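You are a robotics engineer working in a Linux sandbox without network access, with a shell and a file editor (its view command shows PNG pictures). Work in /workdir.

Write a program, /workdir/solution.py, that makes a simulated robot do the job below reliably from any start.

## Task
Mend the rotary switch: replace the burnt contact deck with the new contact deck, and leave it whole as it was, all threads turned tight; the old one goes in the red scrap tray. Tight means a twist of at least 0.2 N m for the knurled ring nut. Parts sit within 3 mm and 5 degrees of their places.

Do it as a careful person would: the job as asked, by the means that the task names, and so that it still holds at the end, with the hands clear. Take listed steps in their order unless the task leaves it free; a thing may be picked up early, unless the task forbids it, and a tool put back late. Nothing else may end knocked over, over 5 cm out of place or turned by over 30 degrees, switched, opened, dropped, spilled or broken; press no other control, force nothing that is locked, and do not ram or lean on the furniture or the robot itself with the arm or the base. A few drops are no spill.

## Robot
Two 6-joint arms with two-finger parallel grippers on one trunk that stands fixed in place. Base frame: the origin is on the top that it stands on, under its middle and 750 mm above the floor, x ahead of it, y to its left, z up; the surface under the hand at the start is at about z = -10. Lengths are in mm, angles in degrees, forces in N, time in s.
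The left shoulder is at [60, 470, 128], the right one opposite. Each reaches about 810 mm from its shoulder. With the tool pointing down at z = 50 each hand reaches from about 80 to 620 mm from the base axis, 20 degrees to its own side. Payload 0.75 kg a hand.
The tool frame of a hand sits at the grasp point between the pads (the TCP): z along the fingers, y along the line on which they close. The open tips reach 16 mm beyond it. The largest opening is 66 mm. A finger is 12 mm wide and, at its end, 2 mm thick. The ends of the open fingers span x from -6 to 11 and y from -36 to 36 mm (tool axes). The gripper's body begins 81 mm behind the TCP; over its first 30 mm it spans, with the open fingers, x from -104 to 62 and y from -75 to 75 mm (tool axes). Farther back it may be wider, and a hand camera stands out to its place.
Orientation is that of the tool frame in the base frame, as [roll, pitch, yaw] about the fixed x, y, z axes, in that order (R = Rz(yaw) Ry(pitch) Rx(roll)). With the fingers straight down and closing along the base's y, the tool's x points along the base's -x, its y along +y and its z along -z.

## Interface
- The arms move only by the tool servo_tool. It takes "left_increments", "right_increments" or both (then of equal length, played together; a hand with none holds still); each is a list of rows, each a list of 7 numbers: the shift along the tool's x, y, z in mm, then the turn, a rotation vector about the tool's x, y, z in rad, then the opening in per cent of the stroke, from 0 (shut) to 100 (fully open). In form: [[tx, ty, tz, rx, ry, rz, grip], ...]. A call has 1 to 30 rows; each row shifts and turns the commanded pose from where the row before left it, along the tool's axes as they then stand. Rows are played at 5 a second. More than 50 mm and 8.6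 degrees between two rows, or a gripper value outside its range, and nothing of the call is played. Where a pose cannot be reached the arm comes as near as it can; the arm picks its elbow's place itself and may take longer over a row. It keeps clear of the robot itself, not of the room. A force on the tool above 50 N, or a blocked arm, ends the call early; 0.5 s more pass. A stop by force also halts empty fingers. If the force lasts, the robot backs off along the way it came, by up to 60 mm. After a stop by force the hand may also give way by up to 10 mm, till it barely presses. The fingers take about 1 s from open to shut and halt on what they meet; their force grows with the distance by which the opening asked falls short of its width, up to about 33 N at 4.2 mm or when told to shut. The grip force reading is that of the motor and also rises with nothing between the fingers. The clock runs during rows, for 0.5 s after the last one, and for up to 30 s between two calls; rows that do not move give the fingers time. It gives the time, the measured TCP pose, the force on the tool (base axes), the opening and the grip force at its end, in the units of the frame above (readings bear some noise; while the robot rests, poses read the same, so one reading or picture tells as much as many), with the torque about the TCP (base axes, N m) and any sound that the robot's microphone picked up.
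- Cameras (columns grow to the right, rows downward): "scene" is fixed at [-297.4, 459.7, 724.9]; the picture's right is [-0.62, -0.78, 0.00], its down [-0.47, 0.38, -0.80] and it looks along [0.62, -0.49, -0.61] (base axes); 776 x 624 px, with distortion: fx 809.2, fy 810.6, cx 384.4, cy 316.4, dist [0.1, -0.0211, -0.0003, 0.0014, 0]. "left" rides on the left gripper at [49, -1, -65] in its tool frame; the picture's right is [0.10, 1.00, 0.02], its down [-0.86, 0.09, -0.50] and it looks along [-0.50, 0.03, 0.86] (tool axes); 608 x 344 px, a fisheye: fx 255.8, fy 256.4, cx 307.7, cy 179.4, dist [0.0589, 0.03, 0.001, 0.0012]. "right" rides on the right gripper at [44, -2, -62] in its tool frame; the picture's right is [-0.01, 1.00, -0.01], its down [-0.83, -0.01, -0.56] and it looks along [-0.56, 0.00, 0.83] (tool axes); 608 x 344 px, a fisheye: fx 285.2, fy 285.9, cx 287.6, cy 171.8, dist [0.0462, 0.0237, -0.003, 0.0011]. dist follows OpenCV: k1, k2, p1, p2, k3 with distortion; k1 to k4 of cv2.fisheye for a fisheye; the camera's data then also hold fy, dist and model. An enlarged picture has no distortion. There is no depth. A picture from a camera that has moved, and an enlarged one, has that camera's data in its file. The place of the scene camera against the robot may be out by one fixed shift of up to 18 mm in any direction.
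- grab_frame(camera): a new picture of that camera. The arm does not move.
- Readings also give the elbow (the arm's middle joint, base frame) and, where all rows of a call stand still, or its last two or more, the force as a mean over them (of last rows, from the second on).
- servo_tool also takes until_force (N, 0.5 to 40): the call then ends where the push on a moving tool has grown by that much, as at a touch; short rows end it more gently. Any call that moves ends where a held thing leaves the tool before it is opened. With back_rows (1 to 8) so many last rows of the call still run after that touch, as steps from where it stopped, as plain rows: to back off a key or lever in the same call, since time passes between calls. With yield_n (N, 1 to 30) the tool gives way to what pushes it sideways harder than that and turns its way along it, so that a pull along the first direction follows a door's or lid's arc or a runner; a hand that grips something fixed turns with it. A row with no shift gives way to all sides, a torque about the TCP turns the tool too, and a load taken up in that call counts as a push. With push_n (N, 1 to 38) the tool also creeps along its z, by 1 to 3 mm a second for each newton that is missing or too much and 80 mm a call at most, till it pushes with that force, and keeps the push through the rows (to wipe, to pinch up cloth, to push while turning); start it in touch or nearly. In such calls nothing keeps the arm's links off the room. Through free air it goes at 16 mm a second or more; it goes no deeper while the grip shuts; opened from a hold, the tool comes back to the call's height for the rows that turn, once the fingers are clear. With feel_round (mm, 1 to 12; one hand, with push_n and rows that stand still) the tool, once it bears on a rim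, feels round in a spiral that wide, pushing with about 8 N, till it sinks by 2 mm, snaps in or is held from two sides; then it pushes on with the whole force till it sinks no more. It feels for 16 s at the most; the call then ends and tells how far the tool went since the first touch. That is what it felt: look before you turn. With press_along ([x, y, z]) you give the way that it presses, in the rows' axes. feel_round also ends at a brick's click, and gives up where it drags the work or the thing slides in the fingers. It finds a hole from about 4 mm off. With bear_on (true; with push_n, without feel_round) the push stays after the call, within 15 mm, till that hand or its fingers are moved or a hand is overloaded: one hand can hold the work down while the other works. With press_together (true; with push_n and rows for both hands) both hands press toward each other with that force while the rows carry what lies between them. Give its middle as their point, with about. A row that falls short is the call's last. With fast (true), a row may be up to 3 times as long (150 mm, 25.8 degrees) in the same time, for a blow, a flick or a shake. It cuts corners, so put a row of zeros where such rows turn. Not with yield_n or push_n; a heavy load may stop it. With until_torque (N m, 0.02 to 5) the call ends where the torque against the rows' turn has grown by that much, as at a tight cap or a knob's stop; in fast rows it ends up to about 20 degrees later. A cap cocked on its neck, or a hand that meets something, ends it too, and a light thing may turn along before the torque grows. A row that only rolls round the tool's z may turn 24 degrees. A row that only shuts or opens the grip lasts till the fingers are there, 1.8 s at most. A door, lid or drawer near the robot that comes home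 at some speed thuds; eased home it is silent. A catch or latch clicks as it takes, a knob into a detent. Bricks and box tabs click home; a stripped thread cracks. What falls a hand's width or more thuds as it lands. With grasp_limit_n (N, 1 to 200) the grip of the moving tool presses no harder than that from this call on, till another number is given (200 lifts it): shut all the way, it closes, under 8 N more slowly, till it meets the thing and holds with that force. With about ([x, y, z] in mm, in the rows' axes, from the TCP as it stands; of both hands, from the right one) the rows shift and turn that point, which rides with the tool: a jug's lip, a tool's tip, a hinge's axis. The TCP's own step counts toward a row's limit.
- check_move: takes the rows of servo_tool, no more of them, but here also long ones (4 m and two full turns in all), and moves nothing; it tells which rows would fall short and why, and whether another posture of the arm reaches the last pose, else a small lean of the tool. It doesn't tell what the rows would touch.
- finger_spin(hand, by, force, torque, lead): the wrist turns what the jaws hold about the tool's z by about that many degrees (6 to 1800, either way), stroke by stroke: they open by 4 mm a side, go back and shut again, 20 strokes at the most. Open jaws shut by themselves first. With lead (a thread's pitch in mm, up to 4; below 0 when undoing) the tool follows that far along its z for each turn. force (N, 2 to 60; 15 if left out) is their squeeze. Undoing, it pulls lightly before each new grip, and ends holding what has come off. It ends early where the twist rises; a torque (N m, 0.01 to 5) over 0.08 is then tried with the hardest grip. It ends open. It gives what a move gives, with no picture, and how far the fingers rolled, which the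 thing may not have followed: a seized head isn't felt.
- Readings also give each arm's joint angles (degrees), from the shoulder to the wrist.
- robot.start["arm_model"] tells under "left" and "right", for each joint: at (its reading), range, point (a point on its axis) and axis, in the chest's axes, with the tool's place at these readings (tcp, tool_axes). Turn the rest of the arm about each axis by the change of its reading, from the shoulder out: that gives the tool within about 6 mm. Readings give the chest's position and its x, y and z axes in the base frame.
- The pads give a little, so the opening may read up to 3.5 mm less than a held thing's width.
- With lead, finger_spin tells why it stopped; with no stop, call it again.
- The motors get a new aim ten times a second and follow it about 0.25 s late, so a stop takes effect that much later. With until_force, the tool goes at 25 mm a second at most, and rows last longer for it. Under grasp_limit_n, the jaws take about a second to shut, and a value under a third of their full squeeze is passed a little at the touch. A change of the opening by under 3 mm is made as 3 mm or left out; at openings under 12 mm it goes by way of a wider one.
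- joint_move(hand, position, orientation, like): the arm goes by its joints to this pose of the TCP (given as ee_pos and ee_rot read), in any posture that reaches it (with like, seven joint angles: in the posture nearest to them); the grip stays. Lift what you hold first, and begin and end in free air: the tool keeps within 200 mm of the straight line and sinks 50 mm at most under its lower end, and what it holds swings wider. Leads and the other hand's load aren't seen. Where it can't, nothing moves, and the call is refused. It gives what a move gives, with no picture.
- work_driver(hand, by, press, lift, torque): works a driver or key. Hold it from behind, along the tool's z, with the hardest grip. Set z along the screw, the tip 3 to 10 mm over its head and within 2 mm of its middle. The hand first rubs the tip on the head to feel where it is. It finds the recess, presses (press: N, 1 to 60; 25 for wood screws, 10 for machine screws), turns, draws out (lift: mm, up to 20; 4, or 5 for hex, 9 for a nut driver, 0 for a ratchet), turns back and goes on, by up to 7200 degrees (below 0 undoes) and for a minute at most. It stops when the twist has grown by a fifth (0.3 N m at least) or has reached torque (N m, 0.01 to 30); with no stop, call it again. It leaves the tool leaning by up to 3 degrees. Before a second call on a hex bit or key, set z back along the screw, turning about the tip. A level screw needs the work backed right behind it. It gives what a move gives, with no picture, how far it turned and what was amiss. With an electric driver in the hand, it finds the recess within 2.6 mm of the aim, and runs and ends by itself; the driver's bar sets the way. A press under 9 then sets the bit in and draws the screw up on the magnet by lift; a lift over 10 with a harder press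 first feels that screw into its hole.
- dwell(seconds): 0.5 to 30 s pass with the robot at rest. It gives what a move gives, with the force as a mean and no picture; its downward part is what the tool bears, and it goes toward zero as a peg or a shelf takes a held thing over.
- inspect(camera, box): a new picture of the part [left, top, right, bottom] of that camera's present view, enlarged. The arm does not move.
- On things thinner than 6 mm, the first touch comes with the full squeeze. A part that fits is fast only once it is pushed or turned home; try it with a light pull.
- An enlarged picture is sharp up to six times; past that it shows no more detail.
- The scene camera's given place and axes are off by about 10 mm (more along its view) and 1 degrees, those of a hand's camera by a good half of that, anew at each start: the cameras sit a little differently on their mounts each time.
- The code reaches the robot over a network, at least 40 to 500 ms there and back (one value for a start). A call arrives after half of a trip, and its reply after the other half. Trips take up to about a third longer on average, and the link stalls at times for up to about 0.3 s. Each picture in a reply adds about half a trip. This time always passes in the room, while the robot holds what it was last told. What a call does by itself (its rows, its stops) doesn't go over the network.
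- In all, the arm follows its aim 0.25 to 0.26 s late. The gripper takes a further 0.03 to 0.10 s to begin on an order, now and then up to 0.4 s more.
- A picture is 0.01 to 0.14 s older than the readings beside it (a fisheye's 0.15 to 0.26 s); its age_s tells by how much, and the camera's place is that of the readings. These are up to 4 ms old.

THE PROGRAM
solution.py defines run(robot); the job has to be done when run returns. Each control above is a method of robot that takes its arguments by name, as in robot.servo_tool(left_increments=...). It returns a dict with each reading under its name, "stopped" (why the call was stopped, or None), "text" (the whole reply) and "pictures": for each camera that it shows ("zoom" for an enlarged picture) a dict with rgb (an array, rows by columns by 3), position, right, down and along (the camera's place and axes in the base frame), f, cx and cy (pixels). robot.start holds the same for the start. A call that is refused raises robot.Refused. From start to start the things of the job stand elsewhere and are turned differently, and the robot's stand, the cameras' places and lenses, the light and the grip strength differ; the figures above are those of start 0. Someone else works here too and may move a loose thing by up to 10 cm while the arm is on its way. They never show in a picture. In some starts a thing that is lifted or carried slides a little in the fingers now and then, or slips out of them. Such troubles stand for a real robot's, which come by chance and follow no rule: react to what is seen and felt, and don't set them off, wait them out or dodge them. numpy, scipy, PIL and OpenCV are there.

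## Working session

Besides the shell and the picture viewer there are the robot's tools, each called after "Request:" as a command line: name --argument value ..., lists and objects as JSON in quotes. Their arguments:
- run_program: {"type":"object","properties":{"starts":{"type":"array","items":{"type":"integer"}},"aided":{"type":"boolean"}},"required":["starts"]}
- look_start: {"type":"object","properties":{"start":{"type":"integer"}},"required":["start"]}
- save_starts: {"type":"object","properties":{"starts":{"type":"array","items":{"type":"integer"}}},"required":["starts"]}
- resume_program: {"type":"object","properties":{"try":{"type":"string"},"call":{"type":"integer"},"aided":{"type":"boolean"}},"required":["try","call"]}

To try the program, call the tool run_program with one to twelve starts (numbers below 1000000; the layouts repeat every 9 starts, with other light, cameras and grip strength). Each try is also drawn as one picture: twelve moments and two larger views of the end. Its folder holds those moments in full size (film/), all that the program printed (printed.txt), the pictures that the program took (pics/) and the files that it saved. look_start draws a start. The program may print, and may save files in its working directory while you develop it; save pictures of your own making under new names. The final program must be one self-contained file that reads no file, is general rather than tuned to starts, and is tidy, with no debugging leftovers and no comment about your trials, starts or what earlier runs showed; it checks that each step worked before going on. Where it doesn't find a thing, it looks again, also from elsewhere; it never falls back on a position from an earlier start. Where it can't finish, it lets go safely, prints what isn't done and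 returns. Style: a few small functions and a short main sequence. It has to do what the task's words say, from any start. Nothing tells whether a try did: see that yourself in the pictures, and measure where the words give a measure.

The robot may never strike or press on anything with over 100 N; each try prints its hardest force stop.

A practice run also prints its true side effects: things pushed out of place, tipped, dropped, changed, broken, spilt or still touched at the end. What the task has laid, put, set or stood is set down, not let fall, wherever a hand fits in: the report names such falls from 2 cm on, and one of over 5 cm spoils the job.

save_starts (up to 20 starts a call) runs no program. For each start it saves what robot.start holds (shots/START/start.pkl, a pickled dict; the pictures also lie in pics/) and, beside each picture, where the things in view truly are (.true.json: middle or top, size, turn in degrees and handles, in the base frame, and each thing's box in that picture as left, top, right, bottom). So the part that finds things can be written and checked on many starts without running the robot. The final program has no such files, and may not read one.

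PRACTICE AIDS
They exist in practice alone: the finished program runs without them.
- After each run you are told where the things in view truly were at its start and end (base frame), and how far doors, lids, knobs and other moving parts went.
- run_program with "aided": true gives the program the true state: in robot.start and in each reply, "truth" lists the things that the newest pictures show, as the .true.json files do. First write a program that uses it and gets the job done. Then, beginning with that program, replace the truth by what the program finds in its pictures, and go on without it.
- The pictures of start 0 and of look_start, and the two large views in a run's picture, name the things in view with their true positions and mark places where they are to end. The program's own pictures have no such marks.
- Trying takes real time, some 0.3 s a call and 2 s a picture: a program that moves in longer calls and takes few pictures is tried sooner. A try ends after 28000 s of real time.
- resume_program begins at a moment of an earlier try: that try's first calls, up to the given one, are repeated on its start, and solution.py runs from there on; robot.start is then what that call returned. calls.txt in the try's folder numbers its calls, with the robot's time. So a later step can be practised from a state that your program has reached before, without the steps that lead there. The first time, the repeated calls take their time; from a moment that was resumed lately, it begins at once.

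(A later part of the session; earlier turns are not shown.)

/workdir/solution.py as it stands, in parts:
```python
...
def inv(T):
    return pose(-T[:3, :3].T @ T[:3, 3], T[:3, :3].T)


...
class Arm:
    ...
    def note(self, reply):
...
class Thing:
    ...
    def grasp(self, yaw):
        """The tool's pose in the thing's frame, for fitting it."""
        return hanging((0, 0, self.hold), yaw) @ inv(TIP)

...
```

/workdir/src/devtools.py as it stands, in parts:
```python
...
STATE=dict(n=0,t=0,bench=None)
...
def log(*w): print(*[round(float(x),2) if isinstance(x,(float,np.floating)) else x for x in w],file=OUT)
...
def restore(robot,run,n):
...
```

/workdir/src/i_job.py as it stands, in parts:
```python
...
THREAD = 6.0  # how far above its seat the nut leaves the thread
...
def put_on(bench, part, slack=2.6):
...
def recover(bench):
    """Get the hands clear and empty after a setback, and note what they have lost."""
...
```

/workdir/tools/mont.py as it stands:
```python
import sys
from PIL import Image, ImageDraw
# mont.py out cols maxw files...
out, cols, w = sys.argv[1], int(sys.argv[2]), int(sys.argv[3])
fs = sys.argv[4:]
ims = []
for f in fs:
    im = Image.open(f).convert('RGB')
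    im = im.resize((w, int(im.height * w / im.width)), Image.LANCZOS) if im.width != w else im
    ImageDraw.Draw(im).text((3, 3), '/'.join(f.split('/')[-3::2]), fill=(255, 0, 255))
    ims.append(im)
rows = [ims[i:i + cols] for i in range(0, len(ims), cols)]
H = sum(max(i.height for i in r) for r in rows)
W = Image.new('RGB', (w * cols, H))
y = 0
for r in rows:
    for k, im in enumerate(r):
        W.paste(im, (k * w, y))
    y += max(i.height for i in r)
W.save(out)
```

Request:
run_program --starts '[200,201,202,203,204,205,206,207,208,209,210,211]'

```text
start 200: the program ran to its end; ended at 1047 s after 738 calls; force stops 0; side effects: none; picture: runs/060_start200/film.png
truly, at the start (base frame, mm): new contact deck middle [242.0, -172.0, -1.0], turned -74.0 degrees; scale plate middle [307.0, -19.0, 60.0], turned -104.0 degrees; knurled ring nut middle [307.0, -19.0, 70.0], turned -162.0 degrees; pointer knob middle [308.0, -19.0, 89.0], turned -104.0 degrees; burnt contact deck middle [307.0, -19.0, 48.0], turned -104.0 degrees; red scrap tray top [246.0, -361.0, -5.0], turned -79.0 degrees; switch leaflet middle [533.0, 47.0, 132.0], turned -95.0 degrees; red scrap tray middle [246.0, -361.0, 2.0], turned -79.0 degrees
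truly, at the end (base frame, mm): new contact deck middle [308.0, -19.0, 48.0], turned -104.0 degrees; scale plate middle [308.0, -19.0, 60.0], turned -104.0 degrees; knurled ring nut middle [307.0, -19.0, 69.0], turned 12.0 degrees; pointer knob middle [308.0, -19.0, 89.0], turned -103.0 degrees; burnt contact deck middle [240.0, -361.0, 3.0], turned -169.0 degrees; red scrap tray top [246.0, -361.0, -5.0], turned -79.0 degrees; red scrap tray middle [246.0, -361.0, 2.0], turned -79.0 degrees; switch leaflet middle [533.0, 47.0, 132.0], turned -95.0 degrees
Setback in trying to take off the scale plate: stopped in row 9 (right hand): the held thing left the tool; the commanded pose is now the measured one.
The ring nut took a twist of 0.41 N m.
The switch is mended.

start 201: the program ran to its end; ended at 1067 s after 782 calls; force stops 0; side effects: none; picture: runs/060_start201/film.png
truly, at the start (base frame, mm): new contact deck middle [114.0, -14.0, 5.0], turned -70.0 degrees; scale plate middle [305.0, 25.0, 65.0], turned -102.0 degrees; knurled ring nut middle [305.0, 25.0, 75.0], turned 155.0 degrees; pointer knob middle [306.0, 25.0, 94.0], turned -102.0 degrees; burnt contact deck middle [305.0, 25.0, 54.0], turned -102.0 degrees; red scrap tray top [335.0, -136.0, 2.0], turned -99.0 degrees; red scrap tray middle [335.0, -136.0, 10.0], turned -99.0 degrees; switch leaflet middle [592.0, 64.0, 121.0], turned -100.0 degrees
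truly, at the end (base frame, mm): new contact deck middle [305.0, 25.0, 54.0], turned -103.0 degrees; scale plate middle [305.0, 24.0, 65.0], turned -103.0 degrees; knurled ring nut middle [305.0, 25.0, 75.0], turned 149.0 degrees; pointer knob middle [306.0, 25.0, 94.0], turned -102.0 degrees; burnt contact deck middle [337.0, -141.0, 9.0], turned 169.0 degrees; red scrap tray top [335.0, -136.0, 2.0], turned -99.0 degrees; red scrap tray middle [335.0, -136.0, 10.0], turned -99.0 degrees; switch leaflet middle [592.0, 64.0, 121.0], turned -100.0 degrees
Setback in trying to put on the new deck: the new deck calls for another grasp.
The ring nut took a twist of 0.51 N m.
The switch is mended.

start 202: the program ran to its end; ended at 1320 s after 865 calls; force stops 0; side effects: none; picture: runs/060_start202/film.png
truly, at the start (base frame, mm): new contact deck middle [176.0, -25.0, 2.0], turned -53.0 degrees; scale plate middle [240.0, 93.0, 66.0], turned -76.0 degrees; knurled ring nut middle [240.0, 93.0, 77.0], turned 163.0 degrees; pointer knob middle [240.0, 94.0, 97.0], turned -76.0 degrees; burnt contact deck middle [240.0, 93.0, 54.0], turned -76.0 degrees; red scrap tray top [369.0, -160.0, -2.0], turned -91.0 degrees; switch leaflet middle [440.0, 226.0, 132.0], turned -71.0 degrees; red scrap tray middle [369.0, -160.0, 5.0], turned -91.0 degrees
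truly, at the end (base frame, mm): new contact deck middle [239.0, 93.0, 54.0], turned -76.0 degrees; scale plate middle [240.0, 93.0, 66.0], turned -77.0 degrees; knurled ring nut middle [232.0, 216.0, -1.0], turned 130.0 degrees; pointer knob middle [243.0, 246.0, 8.0], turned -103.0 degrees; burnt contact deck middle [368.0, -168.0, 6.0], turned 178.0 degrees; red scrap tray top [369.0, -160.0, -2.0], turned -91.0 degrees; switch leaflet middle [440.0, 226.0, 132.0], turned -71.0 degrees; red scrap tray middle [369.0, -160.0, 5.0], turned -91.0 degrees
Setback in trying to scrap the burnt deck: stopped in row 8 (left hand): the held thing left the tool; the commanded pose is now the measured one.
Setback in trying to scrap the burnt deck: stopped in row 8 (left hand): the held thing left the tool; the commanded pose is now the measured one.
Setback in trying to scrap the burnt deck: stopped in row 10 (right hand): the held thing left the tool; the commanded pose is now the measured one.
Setback in trying to screw on the ring nut: stopped in row 1 (left hand): the held thing left the tool; the commanded pose is now the measured one.
Setback in trying to screw on the ring nut: the ring nut is not where it was.
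Setback in trying to screw on the ring nut: the ring nut is not where it was.
Setback in trying to screw on the ring nut: the ring nut is not where it was.
Setback in trying to screw on the ring nut: the ring nut is not where it was.
Setback in trying to screw on the ring nut: the ring nut is not where it was.
Setback in trying to screw on the ring nut: the ring nut is not where it was.
Setback in trying to screw on the ring nut: the ring nut is not where it was.
Setback in trying to screw on the ring nut: the ring nut is not where it was.
Setback in trying to screw on the ring nut: the ring nut is not where it was.
Stopped: every try to screw on the ring nut has failed. Still to do: screw on the ring nut, put on the knob.

start 203: the program ran to its end; ended at 1232 s after 739 calls; force stops 0; side effects: none; picture: runs/060_start203/film.png
truly, at the start (base frame, mm): new contact deck middle [133.0, -4.0, 2.0], turned -87.0 degrees; scale plate middle [297.0, 71.0, 64.0], turned -86.0 degrees; knurled ring nut middle [297.0, 71.0, 75.0], turned -127.0 degrees; pointer knob middle [298.0, 71.0, 94.0], turned -86.0 degrees; burnt contact deck middle [297.0, 71.0, 52.0], turned -86.0 degrees; red scrap tray top [393.0, -260.0, -2.0], turned -68.0 degrees; red scrap tray middle [393.0, -260.0, 5.0], turned -68.0 degrees; switch leaflet middle [498.0, 184.0, 132.0], turned -69.0 degrees
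truly, at the end (base frame, mm): new contact deck middle [298.0, 71.0, 52.0], turned -86.0 degrees; scale plate middle [298.0, 71.0, 64.0], turned -86.0 degrees; knurled ring nut middle [297.0, 71.0, 74.0], turned -61.0 degrees; pointer knob middle [298.0, 71.0, 94.0], turned -87.0 degrees; burnt contact deck middle [385.0, -262.0, 6.0], turned -160.0 degrees; red scrap tray top [393.0, -260.0, -2.0], turned -68.0 degrees; red scrap tray middle [393.0, -260.0, 5.0], turned -68.0 degrees; switch leaflet middle [498.0, 184.0, 132.0], turned -69.0 degrees
The ring nut took a twist of 0.45 N m.
The switch is mended.

start 204: the program ran to its end; ended at 1045 s after 783 calls; force stops 0; side effects: none; picture: runs/060_start204/film.png
truly, at the start (base frame, mm): new contact deck middle [200.0, -138.0, 4.0], turned -80.0 degrees; scale plate middle [310.0, 11.0, 64.0], turned -101.0 degrees; knurled ring nut middle [310.0, 11.0, 73.0], turned 38.0 degrees; pointer knob middle [311.0, 11.0, 93.0], turned -101.0 degrees; burnt contact deck middle [310.0, 11.0, 52.0], turned -101.0 degrees; red scrap tray top [435.0, -273.0, 0.0], turned -128.0 degrees; switch leaflet middle [477.0, 76.0, 134.0], turned -100.0 degrees; red scrap tray middle [435.0, -273.0, 8.0], turned -128.0 degrees
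truly, at the end (base frame, mm): new contact deck middle [310.0, 10.0, 52.0], turned -102.0 degrees; scale plate middle [311.0, 10.0, 64.0], turned -101.0 degrees; knurled ring nut middle [310.0, 11.0, 73.0], turned -167.0 degrees; pointer knob middle [311.0, 11.0, 93.0], turned -102.0 degrees; burnt contact deck middle [439.0, -274.0, 8.0], turned 142.0 degrees; red scrap tray top [435.0, -273.0, 0.0], turned -128.0 degrees; red scrap tray middle [435.0, -273.0, 8.0], turned -128.0 degrees; switch leaflet middle [477.0, 76.0, 134.0], turned -100.0 degrees
Setback in trying to put on the scale plate: the scale plate is not where it was.
The ring nut took a twist of 0.58 N m.
The switch is mended.

start 205: the program ran to its end; ended at 1089 s after 737 calls; force stops 0; side effects: none; picture: runs/060_start205/film.png
truly, at the start (base frame, mm): new contact deck middle [119.0, -58.0, 4.0], turned -100.0 degrees; scale plate middle [326.0, 17.0, 65.0], turned -100.0 degrees; knurled ring nut middle [326.0, 17.0, 76.0], turned 168.0 degrees; pointer knob middle [327.0, 17.0, 94.0], turned -100.0 degrees; burnt contact deck middle [326.0, 17.0, 53.0], turned -100.0 degrees; red scrap tray top [364.0, -237.0, 0.0], turned -105.0 degrees; switch leaflet middle [506.0, 65.0, 134.0], turned -98.0 degrees; red scrap tray middle [364.0, -237.0, 8.0], turned -105.0 degrees
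truly, at the end (base frame, mm): new contact deck middle [326.0, 17.0, 53.0], turned -100.0 degrees; scale plate middle [326.0, 17.0, 65.0], turned -100.0 degrees; knurled ring nut middle [326.0, 17.0, 74.0], turned -92.0 degrees; pointer knob middle [327.0, 17.0, 94.0], turned -100.0 degrees; burnt contact deck middle [363.0, -241.0, 8.0], turned 164.0 degrees; red scrap tray top [364.0, -237.0, 0.0], turned -105.0 degrees; red scrap tray middle [364.0, -237.0, 8.0], turned -105.0 degrees; switch leaflet middle [506.0, 65.0, 134.0], turned -98.0 degrees
The ring nut took a twist of 0.48 N m.
The switch is mended.

start 206: the program ran to its end; ended at 985 s after 791 calls; force stops 0; side effects: none; picture: runs/060_start206/film.png
truly, at the start (base frame, mm): new contact deck middle [248.0, -45.0, 1.0], turned -114.0 degrees; scale plate middle [292.0, 84.0, 61.0], turned -87.0 degrees; knurled ring nut middle [292.0, 84.0, 72.0], turned -58.0 degrees; pointer knob middle [293.0, 84.0, 90.0], turned -87.0 degrees; burnt contact deck middle [292.0, 84.0, 49.0], turned -87.0 degrees; red scrap tray top [411.0, -163.0, -3.0], turned -88.0 degrees; switch leaflet middle [485.0, 187.0, 122.0], turned -78.0 degrees; red scrap tray middle [411.0, -163.0, 5.0], turned -88.0 degrees
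truly, at the end (base frame, mm): new contact deck middle [292.0, 84.0, 49.0], turned -87.0 degrees; scale plate middle [292.0, 84.0, 61.0], turned -87.0 degrees; knurled ring nut middle [292.0, 84.0, 70.0], turned 1.0 degrees; pointer knob middle [293.0, 84.0, 90.0], turned -86.0 degrees; burnt contact deck middle [411.0, -159.0, 5.0], turned -177.0 degrees; red scrap tray top [411.0, -163.0, -3.0], turned -88.0 degrees; switch leaflet middle [485.0, 187.0, 122.0], turned -78.0 degrees; red scrap tray middle [411.0, -163.0, 5.0], turned -88.0 degrees
Setback in trying to scrap the burnt deck: stopped in row 7 (left hand): the held thing left the tool; the commanded pose is now the measured one.
The ring nut took a twist of 0.38 N m.
The switch is mended.

start 207: the program ran to its end; ended at 972 s after 734 calls; force stops 0; side effects: none; picture: runs/060_start207/film.png
truly, at the start (base frame, mm): new contact deck middle [193.0, -26.0, -2.0], turned -24.0 degrees; scale plate middle [300.0, 106.0, 60.0], turned -82.0 degrees; knurled ring nut middle [300.0, 106.0, 71.0], turned -3.0 degrees; pointer knob middle [301.0, 106.0, 90.0], turned -82.0 degrees; burnt contact deck middle [300.0, 106.0, 48.0], turned -82.0 degrees; red scrap tray top [287.0, -186.0, -6.0], turned -86.0 degrees; red scrap tray middle [287.0, -186.0, 1.0], turned -86.0 degrees; switch leaflet middle [494.0, 223.0, 114.0], turned -85.0 degrees
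truly, at the end (base frame, mm): new contact deck middle [300.0, 106.0, 48.0], turned -82.0 degrees; scale plate middle [300.0, 106.0, 60.0], turned -82.0 degrees; knurled ring nut middle [300.0, 106.0, 69.0], turned 46.0 degrees; pointer knob middle [301.0, 106.0, 90.0], turned -82.0 degrees; burnt contact deck middle [285.0, -188.0, 2.0], turned -176.0 degrees; red scrap tray top [287.0, -186.0, -6.0], turned -86.0 degrees; red scrap tray middle [287.0, -186.0, 1.0], turned -86.0 degrees; switch leaflet middle [494.0, 223.0, 114.0], turned -85.0 degrees
The ring nut took a twist of 0.38 N m.
The switch is mended.

start 208: the program ran to its end; ended at 931 s after 726 calls; force stops 0; side effects: none; picture: runs/060_start208/film.png
truly, at the start (base frame, mm): new contact deck middle [185.0, -53.0, 2.0], turned -48.0 degrees; scale plate middle [296.0, 90.0, 61.0], turned -84.0 degrees; knurled ring nut middle [296.0, 90.0, 72.0], turned -5.0 degrees; pointer knob middle [297.0, 90.0, 90.0], turned -84.0 degrees; burnt contact deck middle [296.0, 90.0, 50.0], turned -84.0 degrees; red scrap tray top [277.0, -198.0, -2.0], turned -100.0 degrees; switch leaflet middle [552.0, 61.0, 122.0], turned -89.0 degrees; red scrap tray middle [277.0, -198.0, 6.0], turned -100.0 degrees
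truly, at the end (base frame, mm): new contact deck middle [296.0, 89.0, 50.0], turned -84.0 degrees; scale plate middle [296.0, 89.0, 61.0], turned -84.0 degrees; knurled ring nut middle [296.0, 90.0, 71.0], turned -91.0 degrees; pointer knob middle [297.0, 90.0, 90.0], turned -85.0 degrees; burnt contact deck middle [275.0, -195.0, 5.0], turned 170.0 degrees; red scrap tray top [277.0, -198.0, -2.0], turned -100.0 degrees; red scrap tray middle [277.0, -198.0, 6.0], turned -100.0 degrees; switch leaflet middle [552.0, 61.0, 122.0], turned -89.0 degrees
The ring nut took a twist of 0.37 N m.
The switch is mended.

start 209: the program ran to its end; ended at 1067 s after 720 calls; force stops 0; side effects: none; picture: runs/060_start209/film.png
truly, at the start (base frame, mm): new contact deck middle [242.0, -172.0, -1.0], turned -74.0 degrees; scale plate middle [307.0, -19.0, 60.0], turned -104.0 degrees; knurled ring nut middle [307.0, -19.0, 70.0], turned -162.0 degrees; pointer knob middle [308.0, -19.0, 89.0], turned -104.0 degrees; burnt contact deck middle [307.0, -19.0, 48.0], turned -104.0 degrees; red scrap tray top [246.0, -361.0, -5.0], turned -79.0 degrees; red scrap tray middle [246.0, -361.0, 2.0], turned -79.0 degrees
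truly, at the end (base frame, mm): new contact deck middle [308.0, -19.0, 48.0], turned -104.0 degrees; scale plate middle [307.0, -18.0, 60.0], turned -102.0 degrees; knurled ring nut middle [307.0, -19.0, 69.0], turned 43.0 degrees; pointer knob middle [308.0, -19.0, 89.0], turned -104.0 degrees; burnt contact deck middle [239.0, -362.0, 3.0], turned -169.0 degrees; red scrap tray top [246.0, -361.0, -5.0], turned -79.0 degrees; red scrap tray middle [246.0, -361.0, 2.0], turned -79.0 degrees; switch leaflet middle [533.0, 47.0, 132.0], turned -95.0 degrees
The ring nut took a twist of 0.41 N m.
The switch is mended.

start 210: the program ran to its end; ended at 974 s after 791 calls; force stops 0; side effects: none; picture: runs/060_start210/film.png
truly, at the start (base frame, mm): new contact deck middle [114.0, -14.0, 5.0], turned -70.0 degrees; scale plate middle [305.0, 25.0, 65.0], turned -102.0 degrees; knurled ring nut middle [305.0, 25.0, 75.0], turned 155.0 degrees; pointer knob middle [306.0, 25.0, 94.0], turned -102.0 degrees; burnt contact deck middle [305.0, 25.0, 54.0], turned -102.0 degrees; red scrap tray top [335.0, -136.0, 2.0], turned -99.0 degrees; red scrap tray middle [335.0, -136.0, 10.0], turned -99.0 degrees; switch leaflet middle [592.0, 64.0, 121.0], turned -100.0 degrees
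truly, at the end (base frame, mm): new contact deck middle [305.0, 25.0, 54.0], turned -102.0 degrees; scale plate middle [305.0, 24.0, 65.0], turned -102.0 degrees; knurled ring nut middle [305.0, 25.0, 75.0], turned 152.0 degrees; pointer knob middle [306.0, 25.0, 94.0], turned -102.0 degrees; burnt contact deck middle [340.0, -140.0, 9.0], turned 170.0 degrees; red scrap tray top [335.0, -136.0, 2.0], turned -99.0 degrees; red scrap tray middle [335.0, -136.0, 10.0], turned -99.0 degrees; switch leaflet middle [592.0, 64.0, 121.0], turned -100.0 degrees
Setback in trying to scrap the burnt deck: the burnt deck doesn't come off.
Setback in trying to put on the new deck: the new deck calls for another grasp.
The ring nut took a twist of 0.45 N m.
The switch is mended.

start 211: the program ran to its end; ended at 921 s after 714 calls; force stops 0; side effects: none; picture: runs/060_start211/film.png
truly, at the start (base frame, mm): new contact deck middle [176.0, -25.0, 2.0], turned -53.0 degrees; scale plate middle [240.0, 93.0, 66.0], turned -76.0 degrees; knurled ring nut middle [240.0, 93.0, 77.0], turned 163.0 degrees; pointer knob middle [240.0, 94.0, 97.0], turned -76.0 degrees; burnt contact deck middle [240.0, 93.0, 54.0], turned -76.0 degrees; red scrap tray top [369.0, -160.0, -2.0], turned -91.0 degrees; switch leaflet middle [440.0, 226.0, 132.0], turned -71.0 degrees; red scrap tray middle [369.0, -160.0, 5.0], turned -91.0 degrees
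truly, at the end (base frame, mm): new contact deck middle [240.0, 94.0, 54.0], turned -77.0 degrees; scale plate middle [240.0, 94.0, 66.0], turned -76.0 degrees; knurled ring nut middle [240.0, 93.0, 76.0], turned 145.0 degrees; pointer knob middle [240.0, 94.0, 97.0], turned -77.0 degrees; burnt contact deck middle [363.0, -171.0, 6.0], turned 177.0 degrees; red scrap tray top [369.0, -160.0, -2.0], turned -91.0 degrees; switch leaflet middle [440.0, 226.0, 132.0], turned -71.0 degrees; red scrap tray middle [369.0, -160.0, 5.0], turned -91.0 degrees
The ring nut took a twist of 0.37 N m.
The switch is mended.
```

```bash
cd /workdir; ls runs/060_start202 | head; ls runs/060_start202/pics | wc -l; grep -n "left the tool" runs/060_start202/calls.txt | cut -c1-200; tail -5 runs/060_start202/calls.txt | cut -c1-200; ls runs/060_start202/pics | tail -80 | tr '\n' ' '
```

```text
calls.txt
film
film.png
pics
printed.txt
solution.py
236
861 1313.6 s servo_tool
862 1314.7 s servo_tool
863 1316.7 s servo_tool
864 1319.0 s servo_tool
865 1320.2 s servo_tool
623_zoom.json 623_zoom.png 629_zoom.json 629_zoom.png 635_zoom.json 635_zoom.png 638_zoom.json 638_zoom.png 650_zoom.json 650_zoom.png 655_zoom.json 655_zoom.png 662_zoom.json 662_zoom.png 690_zoom.json 690_zoom.png 692_zoom.json 692_zoom.png 696_zoom.json 696_zoom.png 702_zoom.json 702_zoom.png 705_zoom.json 705_zoom.png 716_zoom.json 716_zoom.png 731_left.json 731_left.png 736_zoom.json 736_zoom.png 741_zoom.json 741_zoom.png 754_left.json 754_left.png 759_zoom.json 759_zoom.png 764_zoom.json 764_zoom.png 776_left.json 776_left.png 780_zoom.json 780_zoom.png 786_zoom.json 786_zoom.png 798_left.json 798_left.png 802_zoom.json 802_zoom.png 807_zoom.json 807_zoom.png 820_left.json 820_left.png 824_zoom.json 824_zoom.png 829_zoom.json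 829_zoom.png 842_left.json 842_left.png 846_zoom.json 846_zoom.png 851_zoom.json 851_zoom.png 863_left.json 863_left.png 867_zoom.json 867_zoom.png 872_zoom.json 872_zoom.png 885_left.json 885_left.png 889_zoom.json 889_zoom.png 894_zoom.json 894_zoom.png 906_left.json 906_left.png 910_zoom.json 910_zoom.png 916_zoom.json 916_zoom.png 
```

View /workdir/runs/060_start202/film.png

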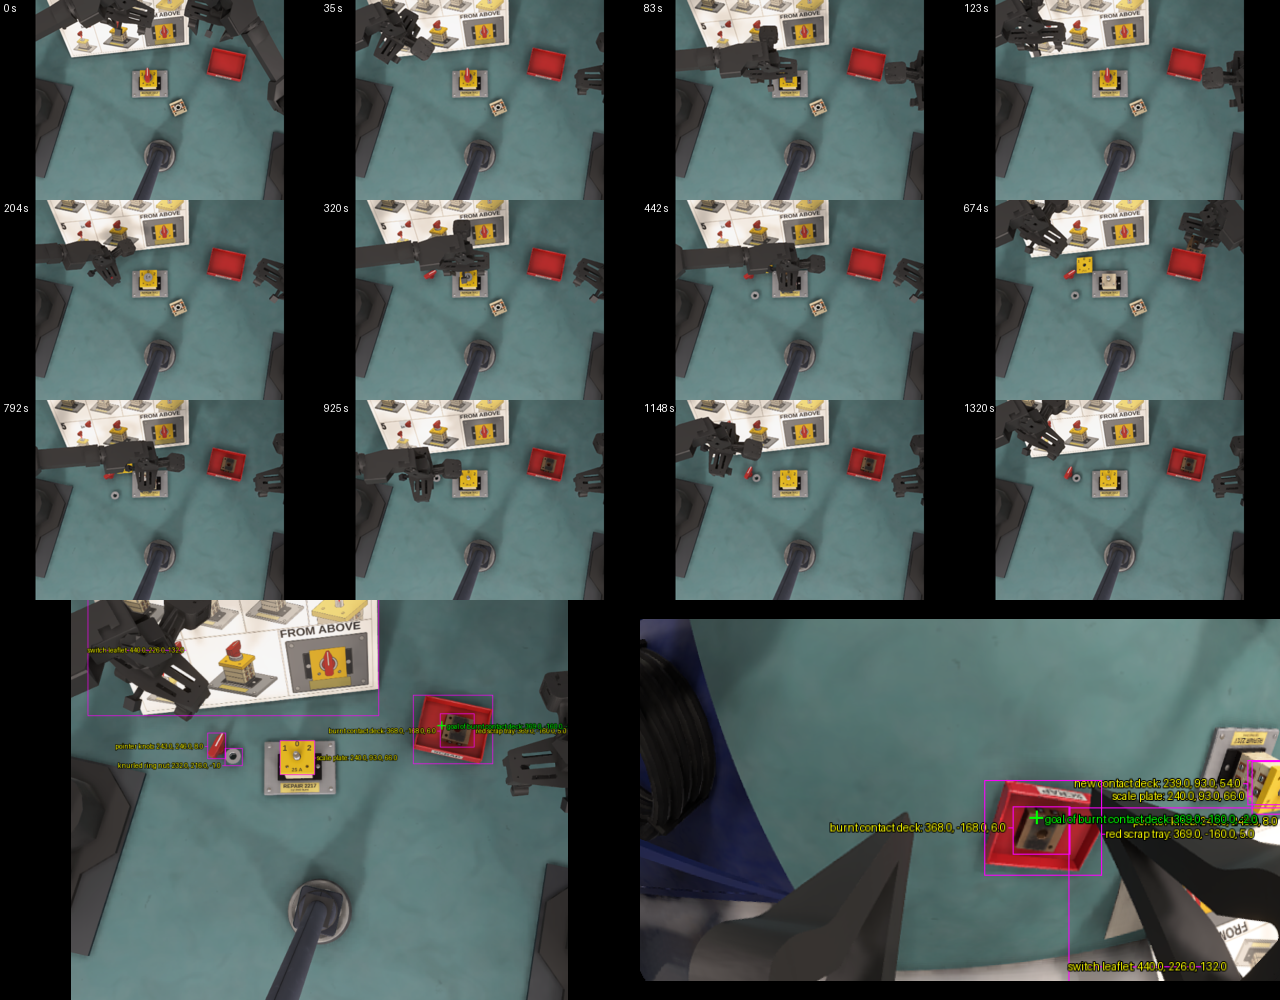

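```bash
cd /workdir; python tools/mont.py /tmp/a.png 4 420 $(for n in 705_zoom 716_zoom 731_left 736_zoom 741_zoom 754_left 759_zoom 764_zoom; do echo runs/060_start202/pics/$n.png; done); sed -n 655,720p runs/060_start202/calls.txt | tr '\n' ';'
```

```text
655 906.6 s servo_tool;656 908.1 s servo_tool;657 909.0 s servo_tool;658 910.0 s servo_tool;659 910.9 s servo_tool;660 912.2 s servo_tool;661 913.7 s servo_tool;662 915.0 s dwell;663 915.2 s inspect;664 918.2 s servo_tool;665 919.6 s servo_tool;666 921.4 s dwell;667 922.5 s servo_tool;668 923.7 s servo_tool;669 925.4 s dwell;670 926.5 s servo_tool;671 927.7 s servo_tool;672 928.8 s servo_tool;673 930.1 s servo_tool;674 931.2 s servo_tool;675 932.8 s servo_tool;676 934.0 s dwell;677 934.2 s grab_frame;678 935.9 s servo_tool;679 937.1 s servo_tool;680 938.0 s servo_tool;681 939.2 s dwell;682 939.4 s inspect;683 943.1 s servo_tool;684 946.9 s servo_tool;685 949.2 s servo_tool;686 950.4 s dwell;687 950.6 s inspect;688 962.0 s dwell;689 963.1 s servo_tool;690 967.1 s servo_tool;691 968.8 s dwell;692 969.7 s servo_tool;693 970.8 s servo_tool;694 972.1 s servo_tool;695 976.0 s servo_tool;696 977.2 s servo_tool;697 978.0 s servo_tool;698 979.3 s dwell;699 979.5 s grab_frame;700 980.6 s servo_tool;701 981.7 s servo_tool;702 982.6 s servo_tool;703 983.9 s dwell;704 984.1 s inspect;705 987.7 s servo_tool;706 991.5 s servo_tool;707 993.8 s servo_tool;708 995.0 s dwell;709 995.2 s inspect;710 1006.4 s dwell;711 1007.5 s servo_tool;712 1011.4 s servo_tool;713 1013.1 s dwell;714 1014.0 s servo_tool;715 1015.1 s servo_tool;716 1016.5 s servo_tool;717 1020.4 s servo_tool;718 1021.5 s servo_tool;719 1022.5 s servo_tool;720 1023.6 s dwell;
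```

View /tmp/a.png

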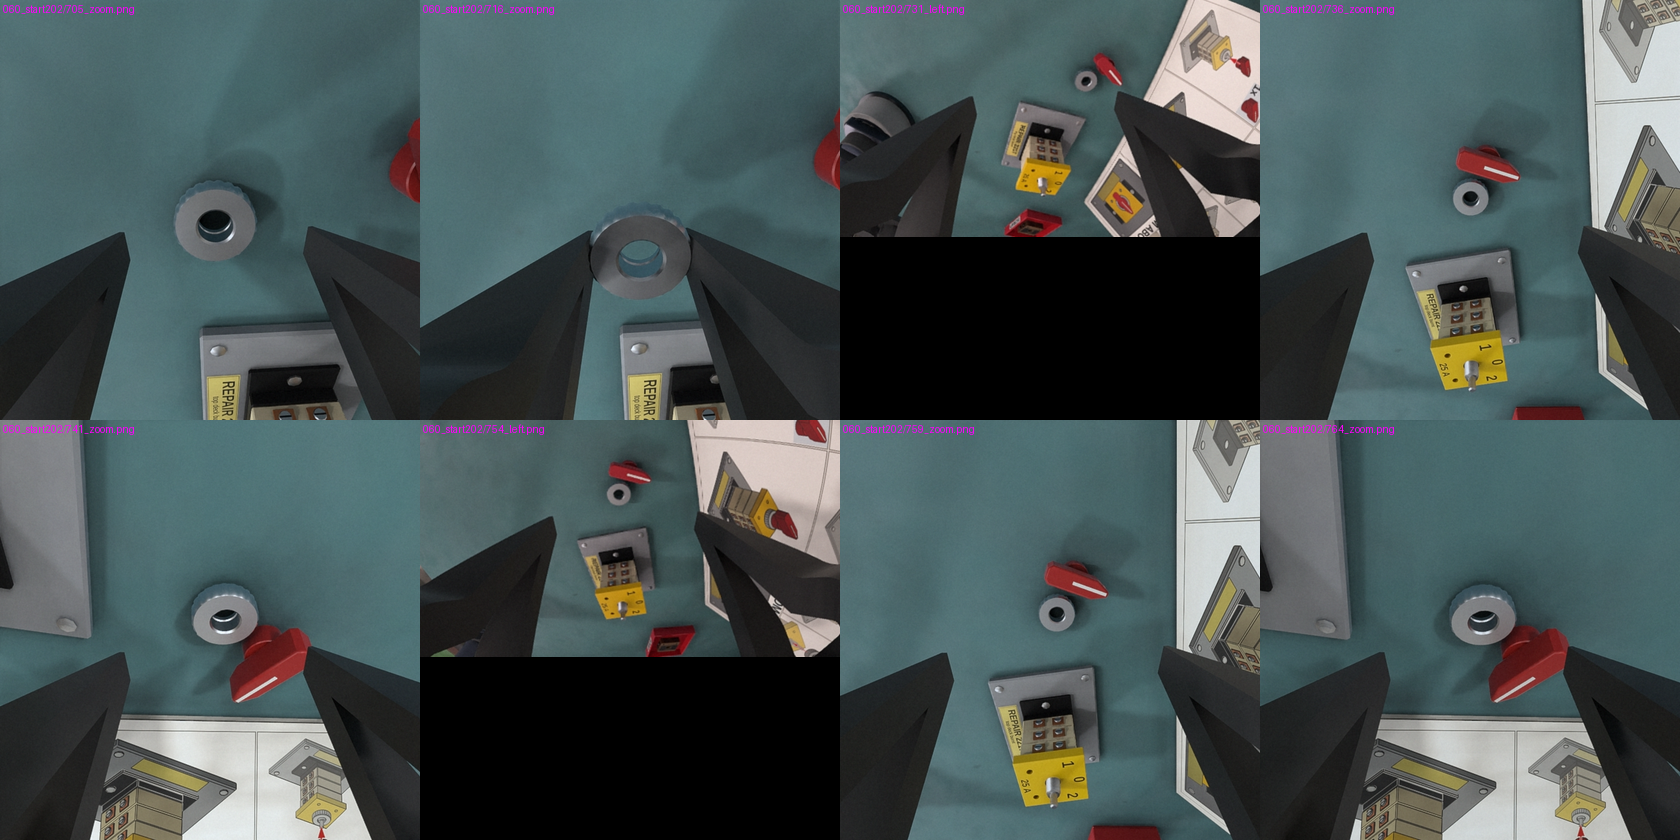

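```bash
cd /workdir; cp tools/dev_solution.py solution.py; cat solution.py; cat src/devtools.py; cat tools/dev_drop.py; cat tools/dev_resume.py tools/resume_body.py
```

```text
import sys; sys.path.insert(0,'/workdir/src')
from i_job import run
import pickle, numpy as np
np.set_printoptions(precision=2,suppress=True,linewidth=250)
STATE=dict(n=0,t=0,bench=None)
import os
OUT=open('log.txt','a',buffering=1) if os.path.exists('solution.py') and os.getcwd()!='/workdir' else None
def log(*w): print(*[round(float(x),2) if isinstance(x,(float,np.floating)) else x for x in w],file=OUT)
def keep(arm,data):
    b=STATE['bench']; meta={k:v for k,v in data.items() if k!='rgb'}
    d=dict(meta=meta,tool=arm.tool,mount=arm.mount,reading=arm.reading,width=arm.width,backdrop=arm.view.backdrop,side=arm.side,load=arm.load and arm.load.name,grip=getattr(arm,'grip',None))
    if b is not None: d.update(S=b.switch,s=b.scale,stack=[p.name for p in b.stack],places={p.name:p.place for p in b.things})
    pickle.dump(d,open(f"{STATE['n']:04d}.pkl",'wb'))
DROP=dict(p=0,left=0,rng=None,parts=None)
MOVE=dict(p=0,rng=None)
def misplace(bench,part):
    if part in bench.stack or not MOVE['p'] or MOVE['rng'].random()>MOVE['p']: return
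    a,r=MOVE['rng'].uniform(0,6.283),MOVE['rng'].uniform(40,100); P=part.place.copy(); P[:2,3]+=(r*np.cos(a),r*np.sin(a))
    if np.linalg.norm((P-bench.switch)[:2,3])<110 or np.linalg.norm(P[:2,3])<140 or bench.beyond[tuple(np.round((P[:2,3]-(-60,-520))/4).astype(int))]>-60: return
    part.place=P; log('DEV misplace',part.name,r)
def sabotage(k):
    b=STATE['bench']
    if not DROP['left'] or b is None: return
    side='right' if 'right_increments' in k else 'left'; arm=b.arms[side=='right']; rows=k[side+'_increments']
    if arm.load is None or arm.load in b.stack or arm.opening>0 or (DROP['parts'] and arm.load.name not in DROP['parts']): return
    way=sum(np.linalg.norm(r[:3]) for r in rows)
    if way>15 and DROP['rng'].random()<DROP['p']:
        i=DROP['rng'].integers(len(rows)); DROP['left']-=1; log('DEV drop',arm.load.name,i,len(rows))
        for r in rows[i:]: r[6]=min(100,(arm.span+9)/0.66)
        if len(rows)<30: rows.append([0,0,0,0,0,0,rows[-1][6]])
class Log:
    def __init__(s,r): s.r=r; s.start=r.start; s.Refused=r.Refused
    def __getattr__(s,name):
        if name.startswith('__'): raise AttributeError(name)
        def call(**k):
            if name=='servo_tool': sabotage(k)
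            r=getattr(s.r,name)(**k); STATE['n']+=1; n=STATE['n']
            if name=='servo_tool':
                a='right' if 'right_increments' in k else 'left'
                extra=[l for l in r['text'].split('\n') if not l.startswith(('left_','right_','left joints','right joints','chest','time')) and 'so far' not in l[:40]]
                log(f"      #{n} {a[0]} t{r['time']} n{len(k[a+'_increments'])}",r[a+'_ee_pos'],r[a+'_ee_rot'],'F',r[a+'_force'],'M',r[a+'_wrist_torque'],'w',r[a+'_grip_width'],*extra)
            elif name in('inspect','grab_frame'):
                log(f'      #{n} picture',*[f"{t['name'].split()[-1][:4] if 'burnt' not in t['name'] else 'burnt'}{t['centre']}{t['yaw']}/{t.get('tilt')}" for t in r.get('truth',[]) if isinstance(t,dict) and 'centre' in t and 'leaf' not in t['name']])
            return r
        return call
import sys
def trace(arm,poses,stopped):
    f=sys._getframe(2)
    with open('trace.bin','ab') as o: pickle.dump(dict(n=STATE['n'],side=arm.side,poses=np.array(poses),reading=arm.reading,joints=arm.joints,force=arm.force,stopped=stopped,load=arm.load and arm.load.name,by=f.f_code.co_name,by2=f.f_back.f_code.co_name,by3=f.f_back.f_back.f_code.co_name,width=arm.width),o)

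def save(bench):
    robots=[a.robot for a in bench.arms]
    for a in bench.arms: a.robot=None; a.view.soft=a.view.soft[:1,:1]
    pickle.dump(bench,open(f"state_{STATE['n']}.bin",'wb'))
    for a,r in zip(bench.arms,robots): a.robot=r
def restore(robot,run,n):
    bench=pickle.load(open(f'/workdir/runs/{run}/state_{n}.bin','rb')); robot=Log(robot); STATE.update(n=n,bench=bench)
    for a in bench.arms: a.robot=robot; a.sound=getattr(a,"sound","")
    import f_bench
    class R: start=pickle.load(open('/workdir/shots/0/start.pkl','rb'))
    fresh=f_bench.Bench(R); fresh.resize(bench.scale/fresh.scale)
    for old,new in zip([bench.body,*bench.things],[fresh.body,*fresh.things]):
        old.__dict__.update({k:v for k,v in new.__dict__.items() if k not in('place','lost_at')})
    bench.map_table(bench.bare)
    return bench
import sys; sys.path.insert(0,'/workdir/src')
import i_job, devtools, numpy as np
def run(robot):
    devtools.DROP.update(p=0.10,left=4,rng=np.random.default_rng(int(abs(sum(robot.start['left_ee_pos']))*100)+0),parts=None)
    i_job.run(robot)
"""solution.py stub for resume_program: finds the state_N.bin whose call has robot.start's time, and goes on from that STEP."""
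import sys,glob,re; sys.path.insert(0,'/workdir/src')
import devtools
from i_job import *
def run(robot):
    t=robot.start['time']; found=None
    for f in sorted(glob.glob('/workdir/runs/*/state_*.bin')):
        d,n=f.split('/')[-2],int(f.split('_')[-1][:-4])
        try: lines=[l for l in open(f'/workdir/runs/{d}/calls.txt') if re.match(rf'\s*{n}\D',l)]
        except FileNotFoundError: continue
        if lines and re.search(rf'\b{t:.1f}\b',lines[0][:40]): found=found or (d,n)
    d,n=found; print('resuming',d,n)
    bench=devtools.restore(robot,d,n)
    last=0; step=None
    for l in open(f'/workdir/runs/{d}/log.txt'):
        if l.startswith('      #'): last=int(l.split()[0][1:])
        if last>n: break
        if l.startswith('STEP'): step=l.strip()[5:]
    steps = [(take_off, bench.knob), (take_off, bench.nut), (take_off, bench.plate), (scrap, bench.burnt),
             (put_on, bench.deck), (put_on, bench.plate), (screw_on, bench.nut), (put_on, bench.knob)]
    i=[f'{s.__name__} {p.name}' for s,p in steps].index(step)
    exec(open('/workdir/tools/resume_body.py').read())
arm=bench.worker; nut=bench.nut
put_on(bench,nut,slack=THREAD)
for roll in (155,15):
    arm.open_to(41); arm.roll(roll-arm.roll_at(arm.command))
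    arm.reach(hanging(apply(bench.switch,(0,0,nut.seat+27)),yaw_of(arm.tool@DOWN)),1.2)
    arm.creep(nut.seat+8,4); print('touch at',arm.tool[2,3]-nut.seat,arm.force)
    z=arm.tool[2,3]; arm.glide(shift(z=8)@arm.tool,free=False)
seat=nut.seat; nut.seat=z-19+4.5
print(tighten(bench)); nut.seat=seat
print(is_seated(bench,nut,nut.seat,4))
```

Request:
run_program --starts '[202]' --aided true

```text
start 202: the program ran to its end; ended at 1061 s after 755 calls; force stops 0; side effects: none; picture: runs/061_start202/film.png
truly, at the start (base frame, mm): new contact deck middle [176.0, -25.0, 2.0], turned -53.0 degrees; scale plate middle [240.0, 93.0, 66.0], turned -76.0 degrees; knurled ring nut middle [240.0, 93.0, 77.0], turned 163.0 degrees; pointer knob middle [240.0, 94.0, 97.0], turned -76.0 degrees; burnt contact deck middle [240.0, 93.0, 54.0], turned -76.0 degrees; red scrap tray top [369.0, -160.0, -2.0], turned -91.0 degrees; switch leaflet middle [440.0, 226.0, 132.0], turned -71.0 degrees; red scrap tray middle [369.0, -160.0, 5.0], turned -91.0 degrees
truly, at the end (base frame, mm): new contact deck middle [240.0, 93.0, 54.0], turned -76.0 degrees; scale plate middle [239.0, 93.0, 66.0], turned -76.0 degrees; knurled ring nut middle [240.0, 93.0, 76.0], turned 147.0 degrees; pointer knob middle [240.0, 94.0, 97.0], turned -76.0 degrees; burnt contact deck middle [368.0, -167.0, 6.0], turned 177.0 degrees; red scrap tray top [369.0, -160.0, -2.0], turned -91.0 degrees; switch leaflet middle [440.0, 226.0, 132.0], turned -71.0 degrees; red scrap tray middle [369.0, -160.0, 5.0], turned -91.0 degrees
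Setback in trying to scrap the burnt deck: the burnt deck is not where it was.
The ring nut took a twist of 0.56 N m.
The switch is mended.
```

```bash
cd /workdir; ls runs/061_start202/state_*; grep -a -n "STEP" runs/061_start202/log.txt; grep -a "picture" runs/061_start202/log.txt | grep -a knob | tail -22 | cut -c1-250; cat runs/060_start202/pics/741_zoom.json; cat tools/show.py
```

```text
runs/061_start202/state_0.bin
runs/061_start202/state_100.bin
runs/061_start202/state_142.bin
runs/061_start202/state_254.bin
runs/061_start202/state_301.bin
runs/061_start202/state_354.bin
runs/061_start202/state_421.bin
runs/061_start202/state_500.bin
runs/061_start202/state_563.bin
runs/061_start202/state_676.bin
runs/061_start202/state_746.bin
1:STEP survey
103:STEP take_off knob
174:STEP take_off ring nut
348:STEP take_off scale plate
428:STEP scrap burnt deck
520:STEP scrap burnt deck
627:STEP put_on new deck
760:STEP put_on scale plate
865:STEP screw_on ring nut
1039:STEP put_on knob
1147:STEP stand_down
      #525 picture deck[240.0, 93.0, 54.0]-76.0/0 plat[147.0, 71.0, 18.0]-76.0/1 nut[169.0, 202.0, -1.0]126.0/0 knob[239.0, 240.0, 8.0]-136.0/0 burnt[368.0, -167.0, 6.0]177.0/0 tray[369.0, -160.0, 5.0]-91.0/0
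      #530 picture deck[240.0, 93.0, 54.0]-76.0/0 plat[239.0, 92.0, 115.0]-76.0/0 nut[169.0, 202.0, -1.0]126.0/0 knob[239.0, 240.0, 8.0]-136.0/0 burnt[368.0, -167.0, 6.0]177.0/0 tray[369.0, -160.0, 5.0]-91.0/0
      #534 picture deck[240.0, 93.0, 54.0]-76.0/0 plat[240.0, 93.0, 103.0]-77.0/0 nut[169.0, 202.0, -1.0]126.0/0 knob[239.0, 240.0, 8.0]-136.0/0 burnt[368.0, -167.0, 6.0]177.0/0 tray[369.0, -160.0, 5.0]-91.0/0
      #561 picture deck[240.0, 93.0, 54.0]-76.0/0 plat[239.0, 93.0, 66.0]-76.0/0 nut[169.0, 202.0, -1.0]126.0/0 knob[239.0, 240.0, 8.0]-136.0/0 burnt[368.0, -167.0, 6.0]177.0/0 tray[369.0, -160.0, 5.0]-91.0/0
      #563 picture deck[240.0, 93.0, 54.0]-76.0/0 plat[239.0, 93.0, 66.0]-76.0/0 nut[169.0, 202.0, -1.0]126.0/0 knob[239.0, 240.0, 8.0]-136.0/0 burnt[368.0, -167.0, 6.0]177.0/0 tray[369.0, -160.0, 5.0]-91.0/0
      #567 picture deck[240.0, 93.0, 54.0]-76.0/0 plat[239.0, 93.0, 66.0]-76.0/0 nut[169.0, 202.0, -1.0]126.0/0 knob[239.0, 240.0, 8.0]-136.0/0 burnt[368.0, -167.0, 6.0]177.0/0 tray[369.0, -160.0, 5.0]-91.0/0
      #573 picture deck[240.0, 93.0, 54.0]-76.0/0 plat[239.0, 93.0, 66.0]-76.0/0 nut[169.0, 202.0, -1.0]126.0/0 knob[239.0, 240.0, 8.0]-136.0/0 burnt[368.0, -167.0, 6.0]177.0/0 tray[369.0, -160.0, 5.0]-91.0/0
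      #577 picture deck[240.0, 93.0, 54.0]-76.0/0 plat[239.0, 93.0, 66.0]-76.0/0 nut[169.0, 202.0, -1.0]126.0/0 knob[239.0, 240.0, 8.0]-136.0/0 burnt[368.0, -167.0, 6.0]177.0/0 tray[369.0, -160.0, 5.0]-91.0/0
      #588 picture deck[240.0, 93.0, 54.0]-76.0/0 plat[239.0, 93.0, 66.0]-76.0/0 nut[171.0, 201.0, 21.0]127.0/1 knob[239.0, 240.0, 8.0]-136.0/0 burnt[368.0, -167.0, 6.0]177.0/0 tray[369.0, -160.0, 5.0]-91.0/0
      #593 picture deck[240.0, 93.0, 54.0]-76.0/0 plat[239.0, 93.0, 66.0]-76.0/0 nut[237.0, 93.0, 112.0]-143.0/0 knob[239.0, 240.0, 8.0]-136.0/0 burnt[368.0, -167.0, 6.0]177.0/0 tray[369.0, -160.0, 5.0]-91.0/0
      #596 picture deck[240.0, 93.0, 54.0]-76.0/0 plat[239.0, 93.0, 66.0]-76.0/0 nut[239.0, 94.0, 104.0]-143.0/1 knob[239.0, 240.0, 8.0]-136.0/0 burnt[368.0, -167.0, 6.0]177.0/0 tray[369.0, -160.0, 5.0]-91.0/0
      #614 picture deck[240.0, 93.0, 54.0]-76.0/0 plat[239.0, 93.0, 66.0]-76.0/0 nut[240.0, 93.0, 81.0]-143.0/0 knob[239.0, 240.0, 8.0]-136.0/0 burnt[368.0, -167.0, 6.0]177.0/0 tray[369.0, -160.0, 5.0]-91.0/0
      #616 picture deck[240.0, 93.0, 54.0]-76.0/0 plat[239.0, 93.0, 66.0]-76.0/0 nut[240.0, 93.0, 81.0]-143.0/0 knob[239.0, 240.0, 8.0]-136.0/0 burnt[368.0, -167.0, 6.0]177.0/0 tray[369.0, -160.0, 5.0]-91.0/0
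      #674 picture deck[240.0, 93.0, 54.0]-76.0/0 plat[239.0, 93.0, 66.0]-76.0/0 nut[240.0, 93.0, 76.0]147.0/0 knob[239.0, 240.0, 8.0]-136.0/0 burnt[368.0, -167.0, 6.0]177.0/0 tray[369.0, -160.0, 5.0]-91.0/0
      #676 picture deck[240.0, 93.0, 54.0]-76.0/0 plat[239.0, 93.0, 66.0]-76.0/0 nut[240.0, 93.0, 76.0]147.0/0 knob[239.0, 240.0, 8.0]-136.0/0 burnt[368.0, -167.0, 6.0]177.0/0 tray[369.0, -160.0, 5.0]-91.0/0
      #680 picture deck[240.0, 93.0, 54.0]-76.0/0 plat[239.0, 93.0, 66.0]-76.0/0 nut[240.0, 93.0, 76.0]147.0/0 knob[239.0, 240.0, 8.0]-136.0/0 burnt[368.0, -167.0, 6.0]177.0/0 tray[369.0, -160.0, 5.0]-91.0/0
      #686 picture deck[240.0, 93.0, 54.0]-76.0/0 plat[239.0, 93.0, 66.0]-76.0/0 nut[240.0, 93.0, 76.0]147.0/0 knob[239.0, 240.0, 8.0]-136.0/0 burnt[368.0, -167.0, 6.0]177.0/0 tray[369.0, -160.0, 5.0]-91.0/0
      #689 picture deck[240.0, 93.0, 54.0]-76.0/0 plat[239.0, 93.0, 66.0]-76.0/0 nut[240.0, 93.0, 76.0]147.0/0 knob[239.0, 240.0, 8.0]-136.0/0 burnt[368.0, -167.0, 6.0]177.0/0 tray[369.0, -160.0, 5.0]-91.0/0
      #700 picture deck[240.0, 93.0, 54.0]-76.0/0 plat[239.0, 93.0, 66.0]-76.0/0 nut[240.0, 93.0, 76.0]147.0/0 knob[240.0, 238.0, 29.0]-136.0/1 burnt[368.0, -167.0, 6.0]177.0/0 tray[369.0, -160.0, 5.0]-91.0/0
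      #705 picture deck[240.0, 93.0, 54.0]-76.0/0 plat[239.0, 93.0, 66.0]-76.0/0 nut[240.0, 93.0, 76.0]147.0/0 knob[245.0, 93.0, 121.0]-76.0/3 burnt[368.0, -167.0, 6.0]177.0/0 tray[369.0, -160.0, 5.0]-91.0/0
      #744 picture deck[240.0, 93.0, 54.0]-76.0/0 plat[239.0, 93.0, 66.0]-76.0/0 nut[240.0, 93.0, 76.0]147.0/0 knob[240.0, 94.0, 97.0]-76.0/0 burnt[368.0, -167.0, 6.0]177.0/0 tray[369.0, -160.0, 5.0]-91.0/0
      #746 picture deck[240.0, 93.0, 54.0]-76.0/0 plat[239.0, 93.0, 66.0]-76.0/0 nut[240.0, 93.0, 76.0]147.0/0 knob[240.0, 94.0, 97.0]-76.0/0 burnt[368.0, -167.0, 6.0]177.0/0 tray[369.0, -160.0, 5.0]-91.0/0
{"position": [157.9, 157.0, 109.9], "right": [-0.5725, 0.8158, 0.0816], "down": [0.5507, 0.3088, 0.7754], "along": [0.6074, 0.4889, -0.6261], "f": 425.9, "cx": 325.8, "cy": 377.7, "age_s": 0.186}import sys; sys.path.insert(0,'/workdir/tools')
from ov import *
ims=[]
for a in sys.argv[3:]:
    run,ns=a.split(':'); F=frames(run)
    for n in ns.split(','): ims.append(cv2.imread(F[max(k for k in F if k<=int(n))][1])[...,::-1])
sheet(ims,int(sys.argv[1]),'/tmp/a.png',int(sys.argv[2]))
```

```bash
cd /workdir; cat > tools/dev_202.py <<'E'
import sys; sys.path.insert(0,'/workdir/src')
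import devtools
from i_job import *
def run(robot):
    bench=devtools.restore(robot,'061_start202',563); devtools.STATE['n']=665
    for a in bench.arms: a.note(robot.start); a.command=a.reading
    arm=bench.worker; nut=bench.nut; arm.opening=0
    arm.load,arm.span,arm.grip,nut.place=nut,27,inv(nut.grasp(90)),None
    recover(bench)
    for _ in range(3):
        try: return put_on(bench,nut,slack=THREAD)
        except Setback as s: print(s); log('SETBACK',s); recover(bench)
E
cp tools/dev_202.py solution.py; grep -n "log(" src/g_finding.py src/h_handling.py | cut -c1-220
```

```text
src/g_finding.py:28:    log('  switch', share, twist(inv(bench.switch) @ T))
src/g_finding.py:57:    log('measure', abs(ratio) * bench.scale, np.angle(ratio, deg=True), np.abs(eyes + ratio * sights))
src/g_finding.py:87:        log('seek', thing.name, score, twist(thing.place))
src/g_finding.py:91:    log('worker', bench.worker.side, twist(bench.switch), [(twist(pose(a.offset, a.skew))) for a in bench.arms])
src/g_finding.py:114:        log('  spindle', part.name, share, twist(inv(bench.switch @ shift(z=part.seat)) @ T))
src/g_finding.py:139:    log('  print', margins.mean(), figures)
src/g_finding.py:158:    log('  seen', thing.name, score, twist(inv(guess) @ T))
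src/g_finding.py:164:            log('  seen more', props, other, T[:3, 3], tilt_of(T))
src/g_finding.py:192:    log('  strangers', *spots)
src/g_finding.py:203:    log('lead', thing.name, spot, arm.side, cost)
src/h_handling.py:85:    log('  held', part.name, share, 'moved', twist(inv(arm.tool @ arm.grip) @ T), 'in tool', (inv(arm.tool) @ T)[:3, 3], 'w', arm.width)
src/h_handling.py:123:    log('  gripped', arm.width, span, twist(inv(arm.tool) @ goal))
src/h_handling.py:133:    log('pick', arm.side, part.name, heading(grasp.pose), tilt_of(grasp.pose @ DOWN), grasp.cost, twist(part.place))
src/h_handling.py:165:    log('  release', arm.width, arm.span)
src/h_handling.py:176:    log('put_down', arm.side, arm.load.name, twist(T), tilt_of(T))
src/h_handling.py:181:    log('  touched at', twist(inv(T) @ arm.tool @ arm.grip))
```

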